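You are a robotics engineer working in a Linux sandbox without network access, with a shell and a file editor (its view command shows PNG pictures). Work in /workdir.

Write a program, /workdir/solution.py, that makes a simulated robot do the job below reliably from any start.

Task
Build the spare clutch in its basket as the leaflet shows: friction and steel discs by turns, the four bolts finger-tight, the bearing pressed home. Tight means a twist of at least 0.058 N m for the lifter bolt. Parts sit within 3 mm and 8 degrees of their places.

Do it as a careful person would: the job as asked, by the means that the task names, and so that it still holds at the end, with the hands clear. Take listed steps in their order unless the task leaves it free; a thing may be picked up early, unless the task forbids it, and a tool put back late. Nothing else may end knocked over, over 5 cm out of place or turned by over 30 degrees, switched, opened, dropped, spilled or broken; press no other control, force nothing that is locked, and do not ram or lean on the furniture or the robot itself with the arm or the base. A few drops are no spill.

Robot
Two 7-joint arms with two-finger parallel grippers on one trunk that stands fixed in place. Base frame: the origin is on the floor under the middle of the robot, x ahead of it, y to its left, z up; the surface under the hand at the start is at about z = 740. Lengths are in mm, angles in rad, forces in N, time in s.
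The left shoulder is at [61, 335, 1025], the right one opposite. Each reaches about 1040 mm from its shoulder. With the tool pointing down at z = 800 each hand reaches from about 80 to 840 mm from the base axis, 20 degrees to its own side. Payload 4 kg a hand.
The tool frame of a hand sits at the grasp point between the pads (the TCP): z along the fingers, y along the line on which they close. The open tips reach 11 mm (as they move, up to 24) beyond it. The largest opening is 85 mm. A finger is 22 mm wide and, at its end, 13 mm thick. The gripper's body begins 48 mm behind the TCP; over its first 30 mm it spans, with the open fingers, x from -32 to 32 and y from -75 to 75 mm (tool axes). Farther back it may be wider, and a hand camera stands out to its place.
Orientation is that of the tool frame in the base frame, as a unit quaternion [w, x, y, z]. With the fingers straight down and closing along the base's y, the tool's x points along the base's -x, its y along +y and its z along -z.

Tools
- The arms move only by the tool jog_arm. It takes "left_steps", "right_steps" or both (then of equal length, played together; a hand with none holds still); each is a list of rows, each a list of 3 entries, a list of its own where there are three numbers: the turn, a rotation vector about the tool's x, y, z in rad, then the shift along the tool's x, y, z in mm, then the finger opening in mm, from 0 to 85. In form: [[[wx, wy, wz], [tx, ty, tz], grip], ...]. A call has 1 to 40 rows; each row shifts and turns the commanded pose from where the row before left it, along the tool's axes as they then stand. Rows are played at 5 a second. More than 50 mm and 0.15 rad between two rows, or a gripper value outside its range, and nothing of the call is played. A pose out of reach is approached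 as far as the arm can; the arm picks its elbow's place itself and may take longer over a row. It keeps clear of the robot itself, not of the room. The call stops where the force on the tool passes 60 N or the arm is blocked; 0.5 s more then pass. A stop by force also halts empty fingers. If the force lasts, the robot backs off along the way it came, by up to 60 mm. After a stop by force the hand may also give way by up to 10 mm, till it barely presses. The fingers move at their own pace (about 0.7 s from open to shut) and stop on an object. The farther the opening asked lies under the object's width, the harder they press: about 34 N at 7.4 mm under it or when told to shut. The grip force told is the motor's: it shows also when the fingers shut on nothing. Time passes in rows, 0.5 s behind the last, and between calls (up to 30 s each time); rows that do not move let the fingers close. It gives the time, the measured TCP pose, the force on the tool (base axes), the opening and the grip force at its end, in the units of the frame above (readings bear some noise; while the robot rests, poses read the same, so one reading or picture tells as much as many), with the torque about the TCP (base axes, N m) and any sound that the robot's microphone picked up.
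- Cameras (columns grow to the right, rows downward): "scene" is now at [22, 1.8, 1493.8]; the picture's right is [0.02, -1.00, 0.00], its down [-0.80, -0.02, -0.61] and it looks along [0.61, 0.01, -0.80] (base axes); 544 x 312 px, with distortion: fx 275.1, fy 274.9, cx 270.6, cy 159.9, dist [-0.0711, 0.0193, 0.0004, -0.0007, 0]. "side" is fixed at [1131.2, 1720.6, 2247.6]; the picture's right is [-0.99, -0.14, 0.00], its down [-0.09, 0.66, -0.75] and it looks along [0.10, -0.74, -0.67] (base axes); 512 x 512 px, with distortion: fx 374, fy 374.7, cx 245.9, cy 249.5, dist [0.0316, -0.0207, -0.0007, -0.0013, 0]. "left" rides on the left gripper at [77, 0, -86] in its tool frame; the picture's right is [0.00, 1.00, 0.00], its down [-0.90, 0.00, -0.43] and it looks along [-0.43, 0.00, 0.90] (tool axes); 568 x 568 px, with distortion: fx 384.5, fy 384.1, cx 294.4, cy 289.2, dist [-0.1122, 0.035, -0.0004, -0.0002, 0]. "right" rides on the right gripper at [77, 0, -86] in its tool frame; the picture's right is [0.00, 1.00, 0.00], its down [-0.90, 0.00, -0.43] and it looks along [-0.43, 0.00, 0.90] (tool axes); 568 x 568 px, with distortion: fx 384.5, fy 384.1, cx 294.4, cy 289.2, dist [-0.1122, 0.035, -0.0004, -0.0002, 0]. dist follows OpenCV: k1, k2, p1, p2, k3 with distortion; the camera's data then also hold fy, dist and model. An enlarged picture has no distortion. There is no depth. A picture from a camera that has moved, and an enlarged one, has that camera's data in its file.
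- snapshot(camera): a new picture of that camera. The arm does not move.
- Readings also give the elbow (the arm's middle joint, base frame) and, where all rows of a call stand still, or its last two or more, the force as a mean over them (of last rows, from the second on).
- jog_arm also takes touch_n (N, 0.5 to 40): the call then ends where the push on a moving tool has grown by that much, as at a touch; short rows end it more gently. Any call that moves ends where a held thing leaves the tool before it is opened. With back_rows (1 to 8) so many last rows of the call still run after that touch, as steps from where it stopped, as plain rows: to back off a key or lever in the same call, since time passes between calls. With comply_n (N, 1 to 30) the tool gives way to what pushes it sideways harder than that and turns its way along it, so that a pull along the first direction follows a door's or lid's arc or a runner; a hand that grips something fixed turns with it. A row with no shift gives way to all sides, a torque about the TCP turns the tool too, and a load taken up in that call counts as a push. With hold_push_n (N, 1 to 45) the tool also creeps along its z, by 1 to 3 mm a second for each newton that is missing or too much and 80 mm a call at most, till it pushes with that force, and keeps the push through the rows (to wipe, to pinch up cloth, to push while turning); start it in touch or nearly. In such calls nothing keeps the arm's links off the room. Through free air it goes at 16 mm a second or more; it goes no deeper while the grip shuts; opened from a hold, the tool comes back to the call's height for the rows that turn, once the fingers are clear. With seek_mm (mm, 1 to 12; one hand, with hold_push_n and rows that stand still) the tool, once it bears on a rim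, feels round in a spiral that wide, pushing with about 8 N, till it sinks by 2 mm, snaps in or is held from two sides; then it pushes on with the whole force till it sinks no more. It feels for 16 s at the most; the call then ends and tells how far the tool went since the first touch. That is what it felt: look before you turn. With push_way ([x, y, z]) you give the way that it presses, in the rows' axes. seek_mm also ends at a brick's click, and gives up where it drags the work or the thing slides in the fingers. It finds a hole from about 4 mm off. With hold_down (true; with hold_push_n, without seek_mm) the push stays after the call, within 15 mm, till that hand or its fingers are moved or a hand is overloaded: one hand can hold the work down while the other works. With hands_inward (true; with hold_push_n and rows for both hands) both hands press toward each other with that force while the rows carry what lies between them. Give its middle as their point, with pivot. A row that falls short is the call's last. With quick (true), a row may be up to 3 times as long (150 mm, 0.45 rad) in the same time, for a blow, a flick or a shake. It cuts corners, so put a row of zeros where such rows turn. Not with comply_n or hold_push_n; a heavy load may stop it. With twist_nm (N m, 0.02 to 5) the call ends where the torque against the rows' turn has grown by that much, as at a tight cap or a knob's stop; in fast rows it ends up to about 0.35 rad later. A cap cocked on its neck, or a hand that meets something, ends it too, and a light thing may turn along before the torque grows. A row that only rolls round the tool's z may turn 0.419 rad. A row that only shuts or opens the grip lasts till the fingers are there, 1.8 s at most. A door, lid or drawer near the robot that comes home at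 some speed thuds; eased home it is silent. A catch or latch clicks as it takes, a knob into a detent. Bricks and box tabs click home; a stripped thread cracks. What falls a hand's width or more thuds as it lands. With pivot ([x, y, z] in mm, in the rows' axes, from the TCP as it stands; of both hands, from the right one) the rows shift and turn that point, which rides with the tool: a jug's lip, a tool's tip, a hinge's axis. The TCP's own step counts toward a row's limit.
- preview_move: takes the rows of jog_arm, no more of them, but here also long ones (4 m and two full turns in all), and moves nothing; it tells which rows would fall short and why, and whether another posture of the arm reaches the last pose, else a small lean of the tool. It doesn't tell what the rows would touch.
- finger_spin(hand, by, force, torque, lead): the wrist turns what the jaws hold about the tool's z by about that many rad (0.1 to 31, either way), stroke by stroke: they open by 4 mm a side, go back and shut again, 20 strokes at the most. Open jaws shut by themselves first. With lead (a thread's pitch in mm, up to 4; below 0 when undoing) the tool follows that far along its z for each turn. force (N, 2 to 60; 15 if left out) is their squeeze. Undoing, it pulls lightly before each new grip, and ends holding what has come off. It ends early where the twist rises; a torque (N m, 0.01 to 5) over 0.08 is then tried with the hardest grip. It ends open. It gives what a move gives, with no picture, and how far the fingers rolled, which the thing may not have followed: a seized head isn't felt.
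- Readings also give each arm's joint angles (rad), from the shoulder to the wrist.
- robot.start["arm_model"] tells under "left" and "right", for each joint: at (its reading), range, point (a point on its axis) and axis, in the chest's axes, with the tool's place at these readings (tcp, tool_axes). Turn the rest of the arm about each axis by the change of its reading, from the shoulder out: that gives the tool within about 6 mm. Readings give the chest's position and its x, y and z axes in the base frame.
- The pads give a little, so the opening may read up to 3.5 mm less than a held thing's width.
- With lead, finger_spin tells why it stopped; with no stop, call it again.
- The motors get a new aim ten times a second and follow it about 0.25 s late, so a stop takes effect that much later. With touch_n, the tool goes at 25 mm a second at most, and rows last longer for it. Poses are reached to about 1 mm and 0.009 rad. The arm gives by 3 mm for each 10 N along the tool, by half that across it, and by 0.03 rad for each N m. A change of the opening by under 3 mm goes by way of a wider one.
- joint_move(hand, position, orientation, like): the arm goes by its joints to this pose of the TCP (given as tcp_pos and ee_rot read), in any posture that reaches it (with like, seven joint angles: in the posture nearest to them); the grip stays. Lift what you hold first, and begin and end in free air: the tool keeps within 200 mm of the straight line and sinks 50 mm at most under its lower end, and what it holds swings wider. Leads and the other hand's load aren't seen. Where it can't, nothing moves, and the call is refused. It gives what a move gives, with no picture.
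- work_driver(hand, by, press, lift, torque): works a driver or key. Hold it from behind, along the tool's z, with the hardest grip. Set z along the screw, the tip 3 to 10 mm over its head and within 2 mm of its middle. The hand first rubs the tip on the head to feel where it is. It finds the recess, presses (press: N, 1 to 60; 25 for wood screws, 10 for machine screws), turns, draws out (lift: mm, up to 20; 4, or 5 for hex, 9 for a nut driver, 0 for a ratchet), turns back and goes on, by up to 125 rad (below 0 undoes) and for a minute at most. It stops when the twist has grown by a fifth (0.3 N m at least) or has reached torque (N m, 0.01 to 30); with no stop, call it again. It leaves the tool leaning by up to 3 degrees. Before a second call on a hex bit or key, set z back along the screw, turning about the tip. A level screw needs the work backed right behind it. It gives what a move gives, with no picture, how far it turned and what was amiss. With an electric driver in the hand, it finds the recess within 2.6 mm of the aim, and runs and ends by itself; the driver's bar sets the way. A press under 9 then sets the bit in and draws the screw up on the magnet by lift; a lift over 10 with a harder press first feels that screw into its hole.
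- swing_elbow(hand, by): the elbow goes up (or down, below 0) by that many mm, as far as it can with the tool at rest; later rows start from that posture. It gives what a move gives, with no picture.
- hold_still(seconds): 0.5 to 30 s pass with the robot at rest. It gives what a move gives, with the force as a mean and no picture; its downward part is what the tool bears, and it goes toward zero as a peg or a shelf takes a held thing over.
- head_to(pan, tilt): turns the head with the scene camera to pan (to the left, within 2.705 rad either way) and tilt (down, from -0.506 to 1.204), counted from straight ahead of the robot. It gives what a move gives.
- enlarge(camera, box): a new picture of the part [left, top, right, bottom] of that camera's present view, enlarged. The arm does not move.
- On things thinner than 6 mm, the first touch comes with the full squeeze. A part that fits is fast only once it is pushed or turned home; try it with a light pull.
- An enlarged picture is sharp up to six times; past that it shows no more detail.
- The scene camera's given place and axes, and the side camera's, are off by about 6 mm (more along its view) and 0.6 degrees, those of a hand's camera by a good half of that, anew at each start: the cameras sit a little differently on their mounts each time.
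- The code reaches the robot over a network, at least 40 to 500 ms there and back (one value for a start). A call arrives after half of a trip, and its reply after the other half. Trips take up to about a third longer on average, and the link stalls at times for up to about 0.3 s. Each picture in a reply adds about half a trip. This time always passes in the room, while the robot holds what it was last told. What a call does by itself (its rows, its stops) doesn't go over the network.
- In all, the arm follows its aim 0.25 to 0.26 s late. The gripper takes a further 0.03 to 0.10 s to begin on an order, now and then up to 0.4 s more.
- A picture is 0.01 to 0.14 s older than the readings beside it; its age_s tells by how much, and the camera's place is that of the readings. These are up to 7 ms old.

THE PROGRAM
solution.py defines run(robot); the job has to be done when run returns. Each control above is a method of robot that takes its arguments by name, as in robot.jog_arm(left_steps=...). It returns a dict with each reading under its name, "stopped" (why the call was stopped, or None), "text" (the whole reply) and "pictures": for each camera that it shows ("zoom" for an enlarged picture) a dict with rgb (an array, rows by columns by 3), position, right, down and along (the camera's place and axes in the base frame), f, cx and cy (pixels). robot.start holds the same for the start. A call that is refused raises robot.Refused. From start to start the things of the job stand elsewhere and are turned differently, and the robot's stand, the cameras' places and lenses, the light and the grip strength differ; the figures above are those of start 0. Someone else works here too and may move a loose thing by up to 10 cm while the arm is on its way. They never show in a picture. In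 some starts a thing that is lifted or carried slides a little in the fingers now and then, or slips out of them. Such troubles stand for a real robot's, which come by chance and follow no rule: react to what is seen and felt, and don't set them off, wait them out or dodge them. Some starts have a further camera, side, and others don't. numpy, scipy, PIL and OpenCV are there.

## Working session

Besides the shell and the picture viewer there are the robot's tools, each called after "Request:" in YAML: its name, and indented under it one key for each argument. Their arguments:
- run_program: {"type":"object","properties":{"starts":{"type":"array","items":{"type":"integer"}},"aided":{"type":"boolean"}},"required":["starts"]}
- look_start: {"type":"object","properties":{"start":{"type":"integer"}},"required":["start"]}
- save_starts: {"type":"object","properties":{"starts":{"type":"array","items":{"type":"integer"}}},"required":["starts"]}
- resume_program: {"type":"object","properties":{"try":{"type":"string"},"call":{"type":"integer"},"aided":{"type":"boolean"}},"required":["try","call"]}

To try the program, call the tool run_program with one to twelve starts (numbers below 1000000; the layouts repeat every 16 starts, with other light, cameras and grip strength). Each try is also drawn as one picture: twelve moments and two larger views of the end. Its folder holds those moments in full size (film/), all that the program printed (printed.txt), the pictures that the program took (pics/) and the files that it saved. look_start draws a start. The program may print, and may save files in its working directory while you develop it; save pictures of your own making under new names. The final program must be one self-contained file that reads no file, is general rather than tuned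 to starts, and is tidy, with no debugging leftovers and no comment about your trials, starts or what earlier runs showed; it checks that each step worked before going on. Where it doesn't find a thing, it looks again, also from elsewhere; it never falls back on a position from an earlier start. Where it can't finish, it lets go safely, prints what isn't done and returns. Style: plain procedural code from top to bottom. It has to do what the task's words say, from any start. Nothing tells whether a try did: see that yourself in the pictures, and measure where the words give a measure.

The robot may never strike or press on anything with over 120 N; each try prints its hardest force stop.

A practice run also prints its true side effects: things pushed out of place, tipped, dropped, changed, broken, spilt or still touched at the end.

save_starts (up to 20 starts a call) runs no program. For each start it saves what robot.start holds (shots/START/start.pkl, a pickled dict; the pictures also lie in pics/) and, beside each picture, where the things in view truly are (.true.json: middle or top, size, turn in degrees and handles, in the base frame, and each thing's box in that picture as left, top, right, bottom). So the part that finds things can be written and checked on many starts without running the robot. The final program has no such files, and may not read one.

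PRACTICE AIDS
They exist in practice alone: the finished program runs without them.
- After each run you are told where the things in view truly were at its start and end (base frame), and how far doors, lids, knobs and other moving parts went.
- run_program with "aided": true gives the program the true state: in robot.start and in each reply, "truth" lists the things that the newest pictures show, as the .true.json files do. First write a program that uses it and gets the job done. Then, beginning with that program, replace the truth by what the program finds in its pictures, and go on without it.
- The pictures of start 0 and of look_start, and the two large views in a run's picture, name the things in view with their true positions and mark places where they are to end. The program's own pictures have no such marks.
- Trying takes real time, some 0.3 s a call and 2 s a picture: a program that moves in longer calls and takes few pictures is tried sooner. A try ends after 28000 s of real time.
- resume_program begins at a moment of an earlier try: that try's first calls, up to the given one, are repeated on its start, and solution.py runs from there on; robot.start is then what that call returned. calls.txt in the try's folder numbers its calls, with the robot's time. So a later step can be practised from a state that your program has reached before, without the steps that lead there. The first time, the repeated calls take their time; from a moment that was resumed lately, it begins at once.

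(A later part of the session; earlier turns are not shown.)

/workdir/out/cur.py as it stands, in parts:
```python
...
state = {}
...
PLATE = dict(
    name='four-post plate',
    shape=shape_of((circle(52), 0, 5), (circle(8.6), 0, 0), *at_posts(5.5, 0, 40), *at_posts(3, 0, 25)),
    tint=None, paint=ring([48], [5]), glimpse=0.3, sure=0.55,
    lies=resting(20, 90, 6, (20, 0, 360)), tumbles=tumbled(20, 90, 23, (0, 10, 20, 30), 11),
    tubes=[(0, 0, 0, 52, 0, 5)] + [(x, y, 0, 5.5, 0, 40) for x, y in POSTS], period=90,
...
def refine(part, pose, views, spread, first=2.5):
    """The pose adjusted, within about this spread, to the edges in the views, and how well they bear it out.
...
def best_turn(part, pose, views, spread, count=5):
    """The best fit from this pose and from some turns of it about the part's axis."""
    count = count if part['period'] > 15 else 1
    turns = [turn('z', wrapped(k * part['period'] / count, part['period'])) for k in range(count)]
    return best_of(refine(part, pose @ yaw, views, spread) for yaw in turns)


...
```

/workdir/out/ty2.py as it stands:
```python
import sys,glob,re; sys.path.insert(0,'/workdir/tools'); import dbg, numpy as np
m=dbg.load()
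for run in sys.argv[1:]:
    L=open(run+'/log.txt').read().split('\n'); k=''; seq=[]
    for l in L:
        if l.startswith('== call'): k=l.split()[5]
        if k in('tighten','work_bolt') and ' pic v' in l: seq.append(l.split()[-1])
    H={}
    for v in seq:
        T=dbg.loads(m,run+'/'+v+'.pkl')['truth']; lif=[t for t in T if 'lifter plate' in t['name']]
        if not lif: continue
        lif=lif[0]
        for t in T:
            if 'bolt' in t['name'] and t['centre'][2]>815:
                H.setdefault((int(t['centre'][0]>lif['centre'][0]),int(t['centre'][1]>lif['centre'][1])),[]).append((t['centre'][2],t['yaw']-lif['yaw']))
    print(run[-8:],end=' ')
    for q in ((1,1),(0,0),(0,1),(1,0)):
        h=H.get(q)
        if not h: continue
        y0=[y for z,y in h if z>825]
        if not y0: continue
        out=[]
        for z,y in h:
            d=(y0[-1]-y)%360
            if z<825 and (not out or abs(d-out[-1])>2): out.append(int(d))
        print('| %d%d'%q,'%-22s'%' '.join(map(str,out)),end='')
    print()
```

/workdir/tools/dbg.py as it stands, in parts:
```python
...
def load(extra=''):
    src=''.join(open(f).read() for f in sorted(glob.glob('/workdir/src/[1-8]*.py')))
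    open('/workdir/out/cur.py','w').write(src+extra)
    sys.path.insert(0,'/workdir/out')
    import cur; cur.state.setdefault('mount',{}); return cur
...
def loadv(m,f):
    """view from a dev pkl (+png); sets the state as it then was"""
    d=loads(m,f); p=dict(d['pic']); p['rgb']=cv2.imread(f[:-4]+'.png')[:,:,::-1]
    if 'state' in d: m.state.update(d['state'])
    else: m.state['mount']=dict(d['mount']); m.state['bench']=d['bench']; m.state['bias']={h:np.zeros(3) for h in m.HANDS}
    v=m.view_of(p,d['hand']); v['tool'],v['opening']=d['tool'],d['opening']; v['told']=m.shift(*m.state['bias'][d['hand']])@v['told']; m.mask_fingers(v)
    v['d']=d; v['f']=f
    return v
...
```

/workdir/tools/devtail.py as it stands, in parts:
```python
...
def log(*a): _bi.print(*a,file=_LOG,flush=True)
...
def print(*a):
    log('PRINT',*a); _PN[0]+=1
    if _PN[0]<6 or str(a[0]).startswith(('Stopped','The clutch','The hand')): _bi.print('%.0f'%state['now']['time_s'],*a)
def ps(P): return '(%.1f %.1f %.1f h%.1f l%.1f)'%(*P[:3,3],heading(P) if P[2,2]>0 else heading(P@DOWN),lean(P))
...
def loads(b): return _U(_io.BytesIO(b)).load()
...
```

```bash
cd /workdir && for d in runs/029_*; do echo $d $(stat -c %y $d/film.png | cut -c12-19) $(stat -c %y $d/log.txt | cut -c12-19) $(tail -1 $d/log.txt | cut -c1-80); done; sed -n 59,95p runs/029_start122/log.txt | cut -c1-220; sed -n 370,440p runs/029_start122/log.txt | cut -c1-260
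```

```text
runs/029_start114 00:00:00 04:52:18 END 1985.3 None cpu 210.357375296
runs/029_start116 00:00:00 05:02:43 END 2152.2 None cpu 217.577651466
runs/029_start118 00:00:00 05:15:33 END 2348.1 None cpu 238.514902435
runs/029_start119 00:00:00 05:22:11 END 2554.2 None cpu 340.829056956
runs/029_start122 00:00:00 05:14:15 END 2354.6 None cpu 586.285281331
runs/029_start123 00:00:00 05:11:22 END 2450.2 None cpu 278.847572159
runs/029_start140 00:00:00 05:19:00 END 2690.7 None cpu 266.279988702
runs/029_start141 00:00:00 05:23:27 END 2651.2 None cpu 292.856661094
runs/029_start142 00:00:00 04:56:18 END 2109.9 None cpu 314.032073464
runs/029_start143 00:00:00 05:21:18 END 2466.8 None cpu 241.612486226
runs/029_start144 00:00:00 05:00:12 END 2002.4 None cpu 237.593024919
runs/029_start150 00:00:00 05:13:28 END 2490.8 None cpu 314.9659579
== call 42 t112 cpu27 install PLATE
    43 118 jm r (355.1 -111.1 1036.0 h135 l0.4) w85.1/0 F[0 0 0] e[-0.1 -0.  -0.5]   
    44 pic v021
  notice -> CEN(488.2 -102.3 740.2 h-0.8 l0.0)1.11 PLA(353.4 -108.9 740.2 h3.3 l0.0)1.18 SPR(250.6 -225.6 740.3 h2.8 l0.0)1.00 BEA(418.9 -237.2 740.3 h-0.1 l0.0)0.92 BOL(315.2 -219.7 740.3 h46.1 l0.0)1.05 BOL(359.3 -239.
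    45 128 jm r (342.4 -91.0 960.9 h-60 l9.9) w85.1/0 F[0 0 0] e[-0.3 -0.7  0.3]   
    46 pic v022
  closer -> PLATE (352.6 -108.8 739.4 h3.2 l0.1) 0.78 T[[-0.4  1.2] z[740.0, 780.0] y-87.0 t0]
  likeness -> PLATE 1.00
  find -> PLATE (352.6 -108.8 739.4 h3.2 l0.1) T[[-0.4  1.2] z[740.0, 780.0] y-87.0 t0]
  choose_grip -> right w65 c0.0 (352.6 -108.8 778.9 h-42 l0.1)
    47 132 jm r (352.4 -108.9 824.2 h-42 l0.2) w85.1/0 F[0 0 0] e[-0.2 -0.1  0.3]   
    48 133 jog r (352.4 -108.8 824.3 h-41 l0.2) w78.8/0 F[0 0 0]   
    49 pic v023
  best_turn -> PLATE (352.8 -109.2 739.5 h3.2 l0.1) 0.75 T[[-0.2  0.9] z[740.0, 780.0] y-87.0 t0]
  choose_grip -> right w65 c0.0 (352.8 -109.1 778.9 h-42 l0.1)
    50 135 jm r (352.4 -108.8 824.3 h-41 l0.2) w78.8/0 F[0 0 0] e[-0.4  0.3  0.4]   
    51 137 jog r (353.0 -108.9 783.7 h-41 l0.2) w78.8/0 F[0 0 0]   
    52 138 jog r (352.7 -108.5 779.6 h-41 l0.2) w78.8/0 F[0 0 0]   
    53 140 jog r (353.1 -108.6 779.7 h-42 l0.1) w65.1/42 F[1 0 2]   
  pick -> right
    54 142 jog r (351.7 -109.2 839.7 h-42 l0.1) w65.1/42 F[ 1  0 -2]   
    55 143 jm r (353.1 -109.4 864.2 h-42 l0.1) w65.1/42 F[ 0  0 -2] e[ 0.3 -0.3  0.3]   
    56 145 jm r (334.9 71.7 854.8 h-45 l0.2) w65.1/42 F[ 0  0 -2] e[0.2 0.6 0.2]   
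    57 pic v024
  check_hold (335.1 71.6 814.6 h-89.7 l0.2)
  check_hold -> (335.1 72.0 814.3 h-89.7 l0.2) [ 0.2  0.3  0.2  0.1 -0.   0. ]0.76 T[[0.1 1. ] z[815.0, 855.0] y-90.0 t0]
  line_up -> (334.6 70.7 818.8 h-45 l0.1)
    58 146 jm r (334.6 70.6 845.6 h-45 l0.2) w65.1/42 F[ 0 -1 -2] e[-0.  -0.1 -0.2]   
    59 151 jog r (334.4 70.8 817.7 h-45 l0.1) w65.1/42 F[1 0 0] STOP stopped in row 20 (right hand): the force on the tool changed by as much as was asked  
    60 152 jog r (334.3 70.8 817.6 h-45 l0.1) w72.5/0 F[-1  0  0]   
    61 153 jog r (334.1 71.4 826.0 h-45 l0.1) w72.5/0 F[0 0 0]   
    62 154 jm r (347.0 63.6 912.9 h-30 l10.0) w72.5/0 F[0 0 0] e[ 0.1 -0.4  0.2]   
    63 pic v025
  best_turn -> PLATE (334.3 71.7 777.7 h0.4 l0.2) 0.77 T[[-0.7  1.7] z[778.0, 818.0] y-90.0 t0]
  likeness -> PLATE 1.00
  seated -> PLATE (334.3 71.7 777.7 h0.4 l0.2) seat (334.8 71.0 778.3 h0.1 l0.0) in=True T[[-0.7  1.7] z[778.0, 818.0] y-90.0 t0]
== call 63 t154 cpu31 install FRICTION
== call 224 t538 cpu135 install CENTRE
    225 540 jm r (486.7 -105.3 1028.9 h60 l0.1) w21.0/0 F[0 0 0] e[-0.  -0.3  0.4]   
    226 pic v068
  notice -> CEN(487.5 -102.7 740.0 h-0.8 l0.0)1.14 | 11 hints 
    227 552 jm r (502.4 -87.3 952.4 h-135 l10.1) w21.0/0 F[-1  0  1] e[-0.4  0.1 -0. ]   
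    228 pic v069
  closer -> CENTRE (487.8 -102.3 739.5 h-0.8 l0.0) 0.80 T[[-0.2  0.7] z[740.0, 764.0] y-1.0 t0]
  likeness -> FRICTION 0.00
  likeness -> FRICTION 0.00
  find -> CENTRE (487.8 -102.3 739.5 h-0.8 l0.0) T[[-0.2  0.7] z[740.0, 764.0] y-1.0 t0]
  choose_grip -> right w26 c0.0 (487.8 -102.3 773.1 h179 l0.0)
    229 557 jm r (487.2 -102.8 818.3 h179 l0.2) w21.0/0 F[ 0 -1 -1] e[-0.6 -0.5  0.2]   
    230 558 jog r (487.2 -102.8 818.4 h179 l0.2) w41.9/0 F[-1  0  0]   
    231 pic v070
  best_turn -> CENTRE (487.3 -102.7 739.7 h-0.8 l0.0) 0.72 T[[-0.6  0.3] z[740.0, 764.0] y-1.0 t0]
  choose_grip -> right w26 c0.0 (487.4 -102.7 773.3 h179 l0.0)
    232 561 jm r (487.2 -102.8 818.3 h179 l0.2) w41.9/0 F[1 0 0] e[-0.2 -0.1  0.2]   
    233 563 jog r (487.7 -102.5 778.7 h179 l0.1) w41.9/0 F[0 0 0]   
    234 564 jog r (487.5 -102.3 773.8 h179 l0.1) w41.9/0 F[ 0 -1  1]   
    235 566 jog r (487.5 -102.2 773.9 h179 l0.1) w26.7/43 F[0 0 0]   
  pick -> right
    236 568 jog r (487.8 -102.3 832.9 h179 l0.2) w26.7/42 F[-1  0 -2]   
    237 570 jm r (334.5 71.8 879.7 h-180 l0.1) w26.7/42 F[ 0  2 -2] e[0.  0.1 0.2]   
    238 571 jm r (334.3 71.9 853.9 h-180 l0.2) w26.7/41 F[-1  0 -1] e[-0.2  0.2 -0.6]   
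    239 pic v071
  check_hold (334.2 71.8 819.7 h-179.5 l0.2)
  check_hold -> (334.0 71.2 819.7 h-179.5 l0.2) [-0.2  0.6  0.   0.2  0.2 -0.1]0.70 T[[-0.   0.2] z[820.0, 844.0] y1.0 t0]
  line_up -> (334.7 72.3 818.5 h-180 l0.3)
    240 572 jm r (334.5 72.1 857.4 h-180 l0.2) w26.7/42 F[ 0  0 -2] e[-0.2 -0.2 -0.1]   
    241 574 jog r (334.6 72.6 852.1 h-180 l0.1) w26.7/42 F[-1  0  0] STOP stopped in row 7 (right hand): the force on the tool changed by as much as was asked  
    242 592 jog r (335.7 76.0 849.8 h179 l0.3) w26.7/42 F[0 0 6]   
    EXTRA {'left_mean force': [0.04, 0.0, -0.02], 'right_mean force': [-0.16, -0.29, 6.61], "right joints allow a turn about the tool's z of": [2.967, -4.887], 'the right tool went since the first touch': [0.7, 3.3, -1.9]} None
    243 593 jog r (336.2 73.8 858.7 h-180 l0.3) w26.7/42 F[ 1  0 -1]   
    244 594 jm r (334.8 72.7 854.0 h-180 l0.3) w26.7/41 F[ 0  0 -1] e[ 0.1  0.4 -0.5]   
    245 pic v072
  check_hold (334.4 72.0 819.8 h-179.7 l0.1)
  check_hold -> (334.3 72.4 821.5 h179.3 l0.3) [-0.2 -0.3 -1.7  0.1  0.3  1. ]0.70 T[[-0.8  0.3] z[822.0, 846.0] y-1.0 t0]
  line_up -> (335.0 72.1 816.8 h-179 l0.6)
    246 595 jm r (334.7 72.3 856.3 h-179 l0.3) w26.7/42 F[ 0  0 -1] e[-0.3  0.2  0.5]   
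    247 597 jog r (335.2 72.0 850.0 h-179 l0.3) w26.7/42 F[ 0 -1 -1] STOP stopped in row 8 (right hand): the force on the tool changed by as much as was asked  
    248 598 jog r (335.0 71.8 853.9 h-179 l0.3) w26.7/42 F[0 0 0]   
    249 599 jm r (334.9 72.2 853.0 h-179 l0.3) w26.7/42 F[ 0  0 -1] e[-0.1  0.1  0.2]   
    250 pic v073
  check_hold (334.4 71.8 820.5 h-179.8 l0.3)
  check_hold -> (334.4 71.8 820.6 h-179.8 l0.2) [ 0.1  0.1 -0.1  0.  -0.  -0. ]0.71 T[[-0.6  0.7] z[821.0, 845.0] y0.0 t0]
  line_up -> (334.9 72.2 816.7 h-179 l0.6)
    251 600 jm r (335.9 71.9 855.9 h-179 l0.3) w26.7/42 F[ 0 -1 -1] e[-0.3 -0.3  0.2]   
    252 602 jog r (336.4 72.2 849.7 h-179 l0.3) w26.7/42 F[-1  0 -1] STOP stopped in row 7 (right hand): the force on the tool changed by as much as was asked  
    253 619 jog r (336.0 74.9 847.9 h-180 l0.7) w26.7/42 F[-2  0  7]   
    EXTRA {'left_mean force': [0.01, -0.01, 0.05], 'right_mean force': [-0.01, -0.07, 6.71], "right joints allow a turn about the tool's z of": [2.967, -4.887], 'the right tool went since the first touch': [-0.4, 2.6, -2.0]} None
    254 620 jog r (337.3 75.3 857.4 h-179 l0.6) w26.7/42 F[ 0  0 -1]   
    255 621 jm r (334.9 72.2 852.9 h-179 l0.6) w26.7/42 F[ 0  0 -1] e[0.  0.  0.2]   
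    256 pic v074
  check_hold (334.3 71.6 820.5 h-179.8 l0.1)
  check_hold -> (334.3 72.1 822.4 h-179.8 l0.3) [-0.1 -0.4 -1.9  0.   0.4 -0. ]0.62 T[[-0.8  0.1] z[822.0, 847.0] y-5.0 t0]
  line_up -> (335.1 71.8 814.8 h-179 l0.9)
    257 622 jm r (333.7 72.2 854.0 h-179 l0.9) w26.7/41 F[0 0 0] e[-0.1  0.4  0.2]   
    258 624 jog r (333.8 72.1 847.9 h-179 l0.9) w26.7/42 F[0 0 0] STOP stopped in row 7 (right hand): the force on the tool changed by as much as was asked  
    259 625 jog r (333.4 72.6 856.1 h-179 l1.0) w26.7/42 F[ 0  0 -2]   
    260 626 jm r (334.9 71.5 854.5 h-179 l1.0) w26.7/41 F[ 0  0 -1] e[-0.2 -0.3 -0.3]   
    261 pic v075
  check_hold (334.0 71.4 824.0 h-179.6 l0.1)
  check_hold -> (334.4 71.4 823.8 h-179.9 l0.2) [ 0.3  0.1  0.2 -0.1  0.3  0.2]0.62 T[[-0.7  0.4] z[824.0, 849.0] y-5.0 t0]
  line_up -> (334.9 71.8 815.0 h-179 l1.1)
    262 627 jm r (335.6 72.8 854.0 h-179 l1.0) w26.7/41 F[ 0  0 -2] e[-0.  -0.1  0. ]   
    263 629 jog r (335.2 73.1 847.9 h-179 l0.9) w26.7/42 F[0 0 0] STOP stopped in row 8 (right hand): the force on the tool changed by as much as was asked  
    264 640 jog r (334.1 70.8 841.3 h-177 l1.0) w26.1/39 F[0 0 1] STOP stopped in row 3 (right hand): it sank and bears again, or is held from two sides  
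    EXTRA {'left_mean force': [-0.01, -0.12, 0.02], 'right_mean force': [0.38, -1.31, 6.25], "right joints allow a turn about the tool's z of": [2.967, -4.887], 'the right tool went since the first touch': [-1.2, -2.6, -6.7], 'stopped in row 3 (right hand)': '
    265 641 jog r (333.1 70.2 851.5 h-177 l1.1) w26.1/39 F[ 1  0 -1]   
    266 642 jm r (335.0 71.9 855.1 h-179 l1.0) w26.1/39 F[ 0  0 -2] e[0.  0.1 0.1]   
    267 pic v076
```

View /workdir/runs/029_start122/film.png

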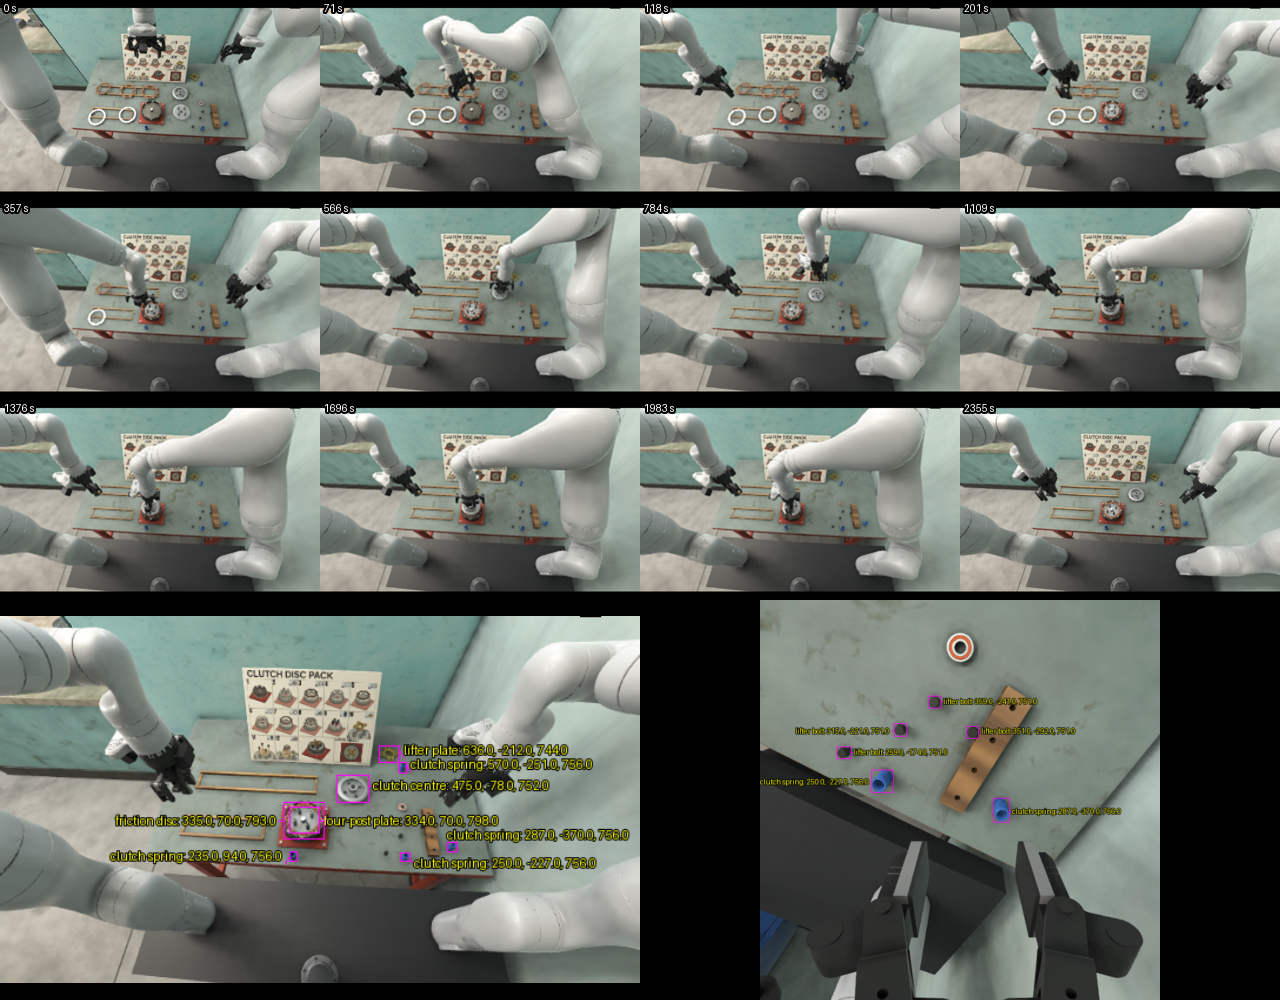

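```bash
cd /workdir && sed -n 185,215p runs/029_start122/log.txt | cut -c1-250; echo ...; sed -n 362,370p runs/029_start122/log.txt | cut -c1-250; echo ...; sed -n 1655,1662p runs/029_start122/log.txt | cut -c1-250; sed -n 1481,1500p runs/029_start122/log.txt | cut -c1-200; sed -n 200,330p src/55_find.py; OMP_NUM_THREADS=1 python - <<'E'
import sys,glob; sys.path.insert(0,'tools'); import dbg
m=dbg.load(); last=None
for f in sorted(glob.glob('runs/029_start122/v0[2-7]*.pkl')):
    T=dbg.loads(m,f)['truth'] or []
    p=[(t['yaw'],t['centre']) for t in T if 'four-post' in t['name']]
    if p and p[0]!=last: print(f,p); last=p[0]
E
```

```text
    115 264 jm l (492.9 295.2 817.3 h171 l0.3) w24.1/0 F[0 0 1] e[-0.3  0.   0.3]   
    116 267 jog l (492.7 295.2 776.5 h171 l0.3) w24.1/0 F[-1  0  0]   
    117 268 jog l (493.3 295.2 772.1 h171 l0.2) w24.1/0 F[-1  0  0]   
    118 270 jog l (493.6 295.3 772.2 h171 l0.3) w16.6/44 F[1 0 0]   
  pick -> left
    119 272 jog l (494.1 295.3 820.7 h171 l0.3) w16.6/44 F[0 0 0]   
    120 273 jm l (493.4 295.3 845.3 h171 l0.3) w16.6/44 F[0 0 0] e[0.2 0.1 0.5]   
    121 276 jm l (403.6 84.5 858.4 h98 l2.5) w16.6/44 F[30 14  4] e[19.3  6.9  6.1]   
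    122 pic v039
  check_hold (355.0 77.9 835.8 h90.3 l2.5)
  check_hold -> (355.2 80.9 831.8 h89.5 l11.0) [ 0.3 -0.4 -0.5 -0.7 -1.  -0.3]0.34 [ -1.9  -0.3   0.7  -1.9 -13.1   0.4]0.48 [-1.9 -0.5  1.5  3.1 -9.2  1. ]0.64 T[[-0.9 -0.3] z[818.0, 847.0] y-136.0 t11]
    123 278 jm l (404.2 83.8 861.6 h99 l9.7) w16.4/44 F[26  9  7] e[19.4  4.3  7.8]   
    124 pic v040
  check_hold (355.2 74.8 837.7 h90.6 l2.4)
  check_hold -> (355.3 79.1 835.3 h87.5 l14.2) [-0.3 -0.4  0.3 -0.  -0.3  0.6]0.36 [ -1.   -0.3   1.4  -2.2 -14.2   1.9]0.46 [ -0.8  -0.4   0.9   2.9 -13.8   2.6]0.51 T[[-0.8 -0.2] z[818.0, 853.0] y-138.0 t13]
    125 282 jm l (403.7 89.9 859.8 h103 l23.3) w16.0/44 F[25  8  7] e[19.1  6.1  6.4]   
    126 pic v041
  check_hold (355.0 76.2 836.3 h91.3 l2.2)
  check_hold -> (354.8 80.4 833.4 h87.6 l10.5) [-0.4  0.2 -0.7 -0.2  0.7  1.6]0.28 [ -0.2   0.2   0.2  -0.1 -13.8   2.1]0.48 [-0.3  0.   1.1  3.5 -9.3  2.9]0.54 T[[-0.3  0.2] z[820.0, 849.0] y-138.0 t12]
  TROUBLE in line_up the friction disc does not keep still in the fingers
PRINT Trying again: the friction disc does not keep still in the fingers.
  put_aside left
  TROUBLE in put_aside there is no room for the friction disc
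PRINT Letting go here: there is no room for the friction disc.
    128 286 jog l (395.0 86.4 856.7 h102 l23.4) w16.0/44 F[0 1 0] STOP stopped in row 3 (left hand): the force on the tool changed by as much as was asked  
    129 287 jog l (395.2 86.6 856.7 h103 l23.4) w23.6/0 F[0 1 1]   
    130 291 jm l (346.9 67.5 906.6 h-15 l10.0) w23.6/0 F[ 0  0 -1] e[-0.3 -0.2 -0. ]   
    131 pic v042
  best_turn -> FRICTION (334.3 70.9 783.9 h0.2 l0.1) 0.52 T[[-0.7  0.9] z[783.0, 786.0] y-45.0 t0]
  likeness -> FRICTION 0.13
    132 299 jm l (311.4 94.2 902.7 h135 l0.2) w23.6/0 F[0 0 0] e[-0.  -0.2  0.1]   
...
    221 pic v066
  best_turn -> FRICTION (335.3 71.2 792.0 h0.1 l0.3) 0.70 T[[0.3 1.2] z[792.0, 795.0] y-135.0 t0]
  likeness -> FRICTION 0.94
  seated -> FRICTION (335.3 71.2 792.0 h0.1 l0.3) seat (334.8 71.0 792.3 h0.1 l0.0) in=True T[[0.3 1.2] z[792.0, 795.0] y-135.0 t0]
    222 535 jm l (329.7 340.1 970.6 h-30 l0.2) w20.7/0 F[ 0  0 -1] e[-0.3  0.1  0.3] DQ0.22   
    223 538 jm r (324.9 107.3 897.7 h105 l0.3) w21.0/0 F[1 0 0] e[-0.1  0.9 -0.1]   
    224 pic v067
  refine -> PLATE (334.9 71.6 778.3 h-0.2 l0.0) from (334.3 71.7 778.3 h0.4 l0.0) 0.12 T[[-0.1  1.6] z[778.0, 818.0] y-101.0 t0]
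== call 224 t538 cpu135 install CENTRE
...
    1026 2313 jm l (340.6 76.1 1016.5 h45 l0.1) w20.6/0 F[ 0 -1  0] e[ 0.1 -0.7  0.7]   
    1027 pic v247
    1028 2322 jm l (361.7 86.4 1013.6 h-150 l9.9) w20.6/0 F[ 0 -1  0] e[ 0.  -0.2 -0.2]   
    1029 pic v248
  hunt -> CENTRE (376.2 73.6 776.8 h66.8 l61.2) 0.19 T[[-88.2 151.5] z[740.0, 764.0] y-20.0 t0]
  TROUBLE in find no clutch centre is to be seen
PRINT Stopped: no clutch centre is to be seen. Not done: clutch centre set, springs set, lifter plate set, bolts set, bolts tight, bearing pressed home.
    1030 2355 jm l (329.5 339.9 969.9 h-90 l0.3) w20.6/0 F[0 0 0] e[-0.5 -0.1 -0.4] DQ0.17   
PRINT Trying again: the clutch centre does not go into its seat.
  put_aside right
    906 1987 jog r (333.9 71.4 853.1 h-89 l2.7) w25.9/39 F[ 0  0 -2]   
    907 1988 jm r (332.7 72.2 878.5 h-89 l2.8) w25.9/40 F[ 0  0 -1] e[-0.3  0.6  0.3]   
    908 1990 jm r (474.7 -78.3 827.0 h-95 l2.2) w25.9/39 F[ 0 -1 -1] e[ 0.3 -0.6  0.3]   
    909 1995 jog r (474.7 -76.9 773.0 h-95 l2.2) w25.9/40 F[0 0 0] STOP stopped in row 20 (right hand): the force on the tool changed by as much as was asked  
    910 1996 jog r (474.8 -76.9 773.0 h-95 l2.2) w42.4/0 F[0 0 0]   
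    911 1997 jog r (473.9 -78.2 816.7 h-95 l2.2) w42.4/0 F[ 0 -1  0]   
    912 2000 jm r (473.5 -72.4 1035.9 h-75 l0.2) w42.4/0 F[0 0 0] e[-0.  -0.3  0.5]   
    913 pic v193
  notice -> CEN(474.5 -76.9 740.1 h70.2 l0.0)1.08 BEA(417.8 -236.1 740.3 h0.1 l0.0)1.09 BOL(358.2 -238.5 740.3 h44.1 l0.0)1.00 | 11 hints BOL(454 54)0.57
    914 2007 jm r (601.4 -94.3 1035.8 h-60 l0.2) w42.4/0 F[ 0  0 -1] e[ 0.1 -0.   0.4]   
    915 pic v194
  notice -> CEN(474.7 -77.1 740.2 h70.2 l0.0)1.08 LIF(635.4 -209.7 740.2 h55.9 l0.0)1.03 SPR(569.3 -248.6 740.3 h-0.5 l0.0)1.12 | 11 hints 
    916 2012 jm r (341.3 -93.7 1035.5 h-90 l0.2) w42.4/0 F[0 0 1] e[0.  0.3 0.1]   
    917 pic v195
  notice -> CEN(474.6 -76.9 740.1 h70.1 l0.0)1.10 SPR(249.6 -224.7 740.3 h2.0 l0.0)1.10 BEA(417.7 -236.0 740.3 h-0.6 l0.0)1.13 BOL(258.8 -171.6 740.3 h2.1 l0.0)0.99 BOL(358.3 -238.3 740.3 h46.1 l0.0)1
    918 2018 jm r (463.0 69.3 1019.7 h-105 l19.6) w42.4/0 F[ 0 -1  0] e[-0.2  0.2 -0.2]   
    919 pic v196
  notice ->  | 11 hints 
        print(f'A second view was not to be had: {trouble}.')
        views = [view]
    pose, support = closer(part, views, lies_at(part, spot), 14, 3)
    if support < 0.5 and len(views) > 1:
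        pose, support = best_of([(pose, support), hunt(part, views, spot, 12 + radius / 2, 20 + radius / 2)])
    if support < 0.42 or not shows(part, pose, views):
        return None
    state['things'].append(dict(part=part, pose=pose, views=views, merit=support + 0.3))
    return state['things'][-1]


def astray_on_clutch(part):
    """The part as it lies on the clutch or close beside it, by two views; None if they do not show it."""
    point, radius, views = moved(state['bench'], [0, 0, 50]), part['shape']['radius'], []
    for _ in range(2):
        views.append(look(state['active'], point, 85 + 1.1 * radius, 215 + 2 * radius, views, 17))
        for thing in state['built']:
            if thing['part'] is part and not span(part)[0]:
                hide(views[-1], moved(thing['pose'], hull_of(part)))
    pose, support = hunt(part, views, point, 75 + 0.7 * radius, clutch_top() + 15 + part['shape']['height'] / 2)
    return dict(part=part, pose=pose, views=views) if support > 0.4 else None


def bolt_against(thing):
    """The bolt, if any, that stands so close to the thing that it could be pinched or lifted with it."""
    middle, radius = middle_of(thing['part'], thing['pose']), thing['part']['shape']['radius']
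    pose, support = hunt(BOLT, thing['views'], middle, radius + 4, 16)
    if support < 0.45 or np.hypot(*(middle_of(BOLT, pose) - middle)[:2]) > radius + 4:
        return None
    state['things'] = [other for other in state['things']
                       if other['part'] is not BOLT or apart(other['pose'], pose) > 15]
    state['things'].append(dict(part=BOLT, pose=pose, views=thing['views'], merit=support + 0.3))
    return state['things'][-1]


def search(part, tried, distance, slant, pitch):
    """Looks where such a part was seen last, then round that place, then all over the table from this distance."""
    def likeliest(things, patience):
        ranked = [(sum(apart(thing['pose'], pose) < 10 for pose in tried),
                   apart(thing['pose'], state['bench']) - 500 * thing['merit'], number)
                  for number, thing in enumerate(things) if thing['part'] is part]
        return things[min(ranked)[2]] if ranked and min(ranked)[0] < patience else None

    points = [point for hand in HANDS for point in tiles(hand, pitch)]
    while True:
        known = likeliest(state['things'], 5)
        lead = known or likeliest(state['hints'], 2)
        if lead:
            forget(lead)
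            tried.append(lead['pose'])
            state['last'] = middle_of(part, lead['pose'])
            thing = examine(part, state['last'])
            if thing:
                return thing
            if known:
                survey(state['last'], 380, 20)
        elif points:
            points.sort(key=lambda point: (hand_for(point) != state['active'], np.linalg.norm(point - state['last'])))
            survey(points.pop(0), distance, slant)
        else:
            return None


def find(part, tried):
    """A loose part of this kind, seen just now.  The places that are looked into go on the list of those tried."""
    for distance, slant, pitch in (380, 12, 230), (290, 28, 170), (230, 20, 130):
        thing = search(part, tried, distance, slant, pitch) or astray_on_clutch(part)
        if thing:
            return thing
    raise Trouble(f'no {part["name"]} is to be seen')


def forget(thing):
    for kind in ('things', 'hints'):
        state[kind] = [other for other in state[kind] if other is not thing]
runs/029_start122/v020.pkl [(-87.0, [353.0, -110.0, 760.0])]
runs/029_start122/v024.pkl [(-90.0, [335.0, 71.0, 835.0])]
runs/029_start122/v025.pkl [(-90.0, [335.0, 70.0, 798.0])]
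runs/029_start122/v039.pkl [(-95.0, [331.0, 68.0, 810.0])]
runs/029_start122/v040.pkl [(-96.0, [331.0, 69.0, 810.0])]
runs/029_start122/v041.pkl [(-97.0, [331.0, 69.0, 811.0])]
runs/029_start122/v042.pkl [(-101.0, [335.0, 70.0, 798.0])]
runs/029_start122/v076.pkl [(-101.0, [334.0, 70.0, 798.0])]
runs/029_start122/v078.pkl [(-102.0, [334.0, 70.0, 798.0])]
runs/029_start122/v079.pkl [(-102.0, [335.0, 70.0, 798.0])]
```

```bash
cd /workdir && OMP_NUM_THREADS=1 python out/ty2.py runs/028_start{140,142,144,141} ; for r in 028_start142 028_start140 028_start141 029_start142 029_start116 029_start119 029_start118; do echo "--- $r"; grep "finger_spin" runs/$r/log.txt | sed -e 's/.*finger_spin . (//; s/ h-*[0-9]* l[0-9.]*) w/ /; s/F\[.*\] *STOP/STOP/; s/F\[[^]]*\]//' | cut -c12-170 | head -14; done; grep -h "refine -> PLATE" runs/029_*/log.txt | awk '{print $15,$14}' | tr '\n' ';'
```

```text
start140 | 11 230                   | 00 307 351               | 01 318 41                | 10 297 24 27             
start142 | 11 264                   | 00 276 2 6 17            | 01 329 7 14 17           | 10 271 339 343 346 349 352
start144 | 11 147 144 246           | 00 246 329 340           | 01 298 346 349 352       | 10 279 331 335 340 344   
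start141 | 11 164 266               | 00 276 352 356 359 3     | 01 315 17 21             | 10 293 3 6 9             
--- 028_start142
852.6 16.0/0    rolled 17.802/6 M[-0.01, -0.03, 0.03]
850.9 16.0/0    rolled 15.533/6 M[0.03, 0.02, 0.01]
850.7 16.4/0 STOP the twist at the wrist rose to the torque asked for  rolled 2.653/3 M[-0.02, 0.01, -0.01]
52.8 16.1/0    rolled 17.104/6 M[0.06, -0.03, 0.0]
50.9 16.1/0    rolled 15.708/6 M[-0.03, -0.02, -0.02]
50.0 16.5/0 STOP it turns too hard, or the strokes slip, at about 0.09 N m  rolled 1.937/3 M[-0.03, 0.02, 0.04]
853.1 16.0/0    rolled 16.057/6 M[0.0, -0.01, -0.01]
850.7 16.0/0    rolled 15.708/6 M[0.02, 0.02, 0.02]
849.8 16.0/0 STOP the twist at the wrist rose to the torque asked for  rolled 4.835/4 M[0.03, -0.04, 0.02]
51.6 15.9/0    rolled 16.406/6 M[-0.02, 0.0, 0.01]
850.5 15.9/0 STOP the twist at the wrist rose to the torque asked for  rolled 12.793/7 M[-0.03, -0.03, 0.02]
--- 028_start140
 853.0 15.9/0    rolled 17.977/6 M[-0.01, 0.03, 0.0]
 850.1 15.9/0    rolled 15.656/7 M[0.03, -0.01, -0.01]
 850.0 17.1/0 STOP the twist at the wrist rose to the torque asked for  rolled 1.065/3 M[-0.01, -0.01, -0.03]
 852.8 16.0/0    rolled 16.755/6 M[-0.01, 0.01, -0.01]
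 851.4 16.0/0    rolled 15.708/6 M[0.01, -0.02, 0.01]
 850.9 16.0/0 STOP the twist at the wrist rose to the torque asked for  rolled 3.142/5 M[-0.01, 0.02, -0.02]
 853.6 15.8/0    rolled 17.453/6 M[-0.02, 0.01, -0.01]
 851.6 15.8/0    rolled 15.533/6 M[0.0, -0.01, -0.04]
 851.2 15.8/0 STOP the twist at the wrist rose to the torque asked for  rolled 2.478/4 M[0.02, 0.04, 0.0]
 852.9 15.8/0    rolled 16.232/6 M[-0.02, 0.0, -0.01]
 851.1 15.8/0 STOP the twist at the wrist rose to the torque asked for  rolled 13.142/8 M[0.03, -0.01, 0.0]
--- 028_start141
851.9 16.1/0    rolled 16.232/6 M[0.0, -0.01, 0.01]
850.2 16.9/0 STOP it turns too hard, or the strokes slip, at about 0.06 N m  rolled 10.716/6 M[0.01, 0.0, -0.01]
852.5 15.8/0    rolled 16.406/6 M[0.02, -0.01, -0.01]
851.1 15.8/0    rolled 15.708/6 M[-0.03, 0.01, -0.03]
850.2 15.8/0 STOP it turns too hard, or the strokes slip, at about 0.11 N m  rolled 3.264/4 M[0.0, 0.0, 0.01]
852.0 17.5/0    rolled 17.802/6 M[0.01, 0.03, 0.01]
849.5 15.9/0    rolled 15.533/6 M[-0.02, -0.02, -0.03]
848.9 15.9/0 STOP the twist at the wrist rose to the torque asked for  rolled 3.491/4 M[-0.01, 0.0, 0.01]
852.6 16.9/0    rolled 16.755/6 M[0.01, 0.0, -0.01]
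850.8 16.1/0    rolled 15.708/6 M[0.01, -0.02, -0.01]
850.1 16.4/0 STOP the twist at the wrist rose to the torque asked for  rolled 3.264/4 M[-0.03, -0.03, 0.02]
--- 029_start142
851.8 16.0/0    rolled 14.992/6 M[0.02, 0.01, 0.0]
850.7 16.0/0    rolled 14.486/6 M[-0.03, 0.01, 0.01]
849.9 16.0/0 STOP the twist at the wrist rose to the torque asked for  rolled 2.182/3 M[0.0, 0.01, 0.04]
52.0 15.7/0    rolled 14.992/6 M[-0.01, 0.02, -0.03]
50.4 15.7/0    rolled 14.486/6 M[0.0, 0.04, -0.05]
50.7 15.7/0 STOP the twist at the wrist rose to the torque asked for  rolled 2.635/3 M[0.02, -0.01, -0.02]
852.7 15.9/0    rolled 14.992/6 M[0.03, -0.01, -0.04]
851.1 15.9/0    rolled 14.992/7 M[-0.02, 0.0, 0.03]
850.7 15.9/0 STOP the twist at the wrist rose to the torque asked for  rolled 1.885/3 M[-0.02, -0.03, -0.03]
52.1 16.0/0    rolled 14.992/6 M[0.02, 0.01, 0.01]
50.3 16.0/0 STOP the twist at the wrist rose to the torque asked for  rolled 8.954/6 M[0.01, -0.01, 0.02]
--- 029_start116
852.9 17.3/0    rolled 13.963/10 M[0.01, 0.01, 0.0]
851.5 15.9/0    rolled 12.584/7 M[0.01, -0.02, 0.05]
850.3 15.9/0 STOP the twist at the wrist rose to the torque asked for  rolled 4.73/7 M[0.04, 0.01, -0.01]
52.6 16.1/0    rolled 14.678/7 M[0.02, 0.01, 0.01]
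51.0 16.1/0    rolled 9.25/7 M[-0.04, 0.0, -0.02]
51.5 16.1/0 STOP the twist at the wrist rose to the torque asked for  rolled 0.384/2 M[0.01, 0.01, 0.0]
854.3 15.9/0    rolled 7.784/10 M[0.01, -0.05, -0.02]
853.0 15.9/0    rolled 14.992/6 M[-0.02, -0.01, -0.01]
851.3 15.9/0 STOP the twist at the wrist rose to the torque asked for  rolled 8.657/5 M[0.0, 0.03, -0.03]
54.8 16.0/0    rolled 8.971/9 M[0.0, -0.01, 0.0]
52.8 16.0/0    rolled 11.711/7 M[0.03, 0.0, -0.02]
51.6 16.0/0 STOP the twist at the wrist rose to the torque asked for  rolled 10.14/6 M[0.02, -0.02, -0.03]
--- 029_start119
852.1 16.0/0    rolled 14.992/6 M[0.0, -0.01, 0.0]
850.5 16.0/0    rolled 8.063/9 M[0.04, 0.01, 0.04]
849.3 16.0/0 STOP the twist at the wrist rose to the torque asked for  rolled 8.116/5 M[0.0, 0.01, 0.0]
51.0 15.8/0    rolled 14.992/6 M[0.01, 0.03, 0.02]
49.5 15.8/0 STOP the twist at the wrist rose to the torque asked for  rolled 10.175/6 M[0.02, -0.01, -0.01]
851.8 17.1/0    rolled 13.98/8 M[0.0, 0.02, 0.0]
850.8 16.0/0    rolled 12.566/8 M[0.02, 0.02, 0.01]
850.2 16.0/0 STOP the twist at the wrist rose to the torque asked for  rolled 5.637/7 M[0.02, -0.01, -0.01]
53.3 16.0/0    rolled 13.614/9 M[0.0, 0.01, -0.01]
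52.1 16.0/0    rolled 9.425/7 M[0.01, 0.0, 0.0]
50.3 16.0/0 STOP the twist at the wrist rose to the torque asked for  rolled 9.111/8 M[-0.01, 0.04, 0.03]
849.4 16.5/0 STOP the twist at the wrist rose to the torque asked for  rolled 0.733/2 M[-0.01, -0.02, -0.01]
50.2 16.2/0 STOP the twist at the wrist rose to the torque asked for  rolled 0.82/2 M[-0.01, 0.01, -0.01]
849.0 16.5/0 STOP the twist at the wrist rose to the torque asked for  rolled 0.716/2 M[0.0, 0.03, 0.0]
--- 029_start118
 853.5 15.8/0    rolled 14.992/6 M[0.01, -0.02, -0.01]
 851.4 15.8/0    rolled 14.992/6 M[-0.03, -0.02, 0.01]
 851.1 15.8/0 STOP the twist at the wrist rose to the torque asked for  rolled 2.251/3 M[0.01, -0.01, 0.01]
 853.2 15.8/0    rolled 14.992/6 M[0.01, -0.02, -0.04]
 851.4 15.8/0    rolled 14.992/6 M[0.01, 0.03, 0.0]
 851.1 15.8/0 STOP the twist at the wrist rose to the torque asked for  rolled 2.845/3 M[0.03, 0.03, 0.04]
 851.8 16.0/0    rolled 14.992/6 M[0.0, -0.03, -0.03]
 849.4 16.0/0 STOP the twist at the wrist rose to the torque asked for  rolled 11.833/7 M[0.05, 0.01, 0.01]
 853.6 16.3/0    rolled 14.992/6 M[0.02, -0.01, 0.02]
 852.3 16.3/0    rolled 14.992/7 M[-0.01, 0.02, 0.04]
 851.9 16.3/0 STOP the twist at the wrist rose to the torque asked for  rolled 3.875/4 M[0.03, 0.02, 0.03]
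 850.4 16.3/0 STOP the twist at the wrist rose to the torque asked for  rolled 0.384/2 M[0.04, -0.02, 0.0]
 850.2 16.3/0 STOP the twist at the wrist rose to the torque asked for  rolled 0.733/2 M[0.01, 0.01, 0.01]
849.9 17.1/0 STOP the twist at the wrist rose to the torque asked for  rolled 0.628/2 M[0.01, 0.02, 0.01]
0.39 l0.0);0.41 l0.0);0.35 l0.0);0.42 l0.0);0.36 l0.0);0.36 l0.0);0.35 l0.0);0.34 l0.0);0.12 l0.0);0.37 l0.0);0.37 l0.0);0.34 l0.0);0.38 l0.0);0.39 l0.0);0.42 l0.0);0.37 l0.0);0.36 l0.0);0.31 l0.0);0.32 l0.0);0.37 l0.0);0.35 l0.0);0.36 l0.0);0.35 l0.0);
```

```bash
cd /workdir && cat > out/pl.py <<'E'
import sys,glob,time; sys.path.insert(0,'tools'); import dbg, numpy as np
m=dbg.load()
for run in sys.argv[1:]:
    L=open(run+'/log.txt').read().split('\n'); v=None; n=0
    for l in L:
        if ' pic v' in l: v=l.split()[-1]
        if 'refine -> PLATE' in l and n<2:
            n+=1; view=dbg.loadv(m,run+'/'+v+'.pkl'); base=m.state['built'][1]; t=time.time()
            p,s=m.refine(m.PLATE,base['pose'],[view],(0.7,0.7,0.3,0.002,0.002,0.06),2)
            q,b=m.best_turn(m.PLATE,base['pose'],[view],(3,3,0.3,0.002,0.002,0.1),12)
            print(run[-8:],v,view['d']['by'][-2:],dbg.ps(m,p),'%.2f'%s,dbg.ps(m,q),'%.2f'%b,[x['yaw'] for x in view['d']['truth'] if 'four-post' in x['name']],'%.1fs'%(time.time()-t))
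E
sleep 3; OMP_NUM_THREADS=1 python out/pl.py runs/029_start{122,114,118,141,143,150}
```

```text
start122 v067 ['assemble', 'look'] (334.9 71.6 778.3 h-0.2 l0.0) 0.12 (335.1 70.6 778.2 h-10.5 l0.0) 0.38 [-101.0] 1.6s
start114 v051 ['assemble', 'look'] (435.1 69.7 778.2 h-0.5 l0.0) 0.39 (435.1 69.7 778.2 h-0.5 l0.0) 0.39 [-90.0] 1.8s
start114 v056 ['seated', 'look'] (434.4 69.6 778.2 h-0.5 l0.0) 0.41 (434.3 69.6 778.2 h-0.5 l0.0) 0.41 [-90.0] 1.7s
start118 v051 ['assemble', 'look'] (586.5 -29.9 778.2 h0.8 l0.0) 0.36 (586.5 -29.9 778.2 h0.8 l0.0) 0.36 [91.0] 1.4s
start118 v056 ['seated', 'look'] (586.5 -29.9 778.2 h0.8 l0.0) 0.36 (586.6 -29.9 778.3 h0.8 l0.0) 0.35 [91.0] 1.4s
start141 v061 ['assemble', 'look'] (535.0 70.5 777.7 h0.1 l0.0) 0.39 (535.0 70.5 777.7 h0.1 l0.0) 0.39 [0.0] 1.4s
start141 v066 ['seated', 'look'] (534.6 70.5 777.6 h0.0 l0.0) 0.42 (534.6 70.5 777.7 h0.0 l0.0) 0.43 [0.0] 1.4s
start143 v051 ['assemble', 'look'] (486.4 70.2 778.0 h-0.0 l0.0) 0.31 (486.4 70.2 778.0 h-0.0 l0.0) 0.31 [-90.0] 1.6s
start143 v056 ['seated', 'look'] (486.6 70.6 778.0 h-0.0 l0.0) 0.32 (486.6 70.6 778.1 h0.0 l0.0) 0.32 [-90.0] 1.5s
start150 v055 ['assemble', 'look'] (584.3 -30.9 778.1 h1.4 l0.0) 0.36 (584.3 -30.9 778.1 h1.4 l0.0) 0.36 [92.0] 1.4s
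start150 v060 ['seated', 'look'] (584.1 -31.0 778.2 h1.7 l0.0) 0.35 (584.0 -31.7 778.1 h1.3 l0.0) 0.40 [92.0] 1.4s
```

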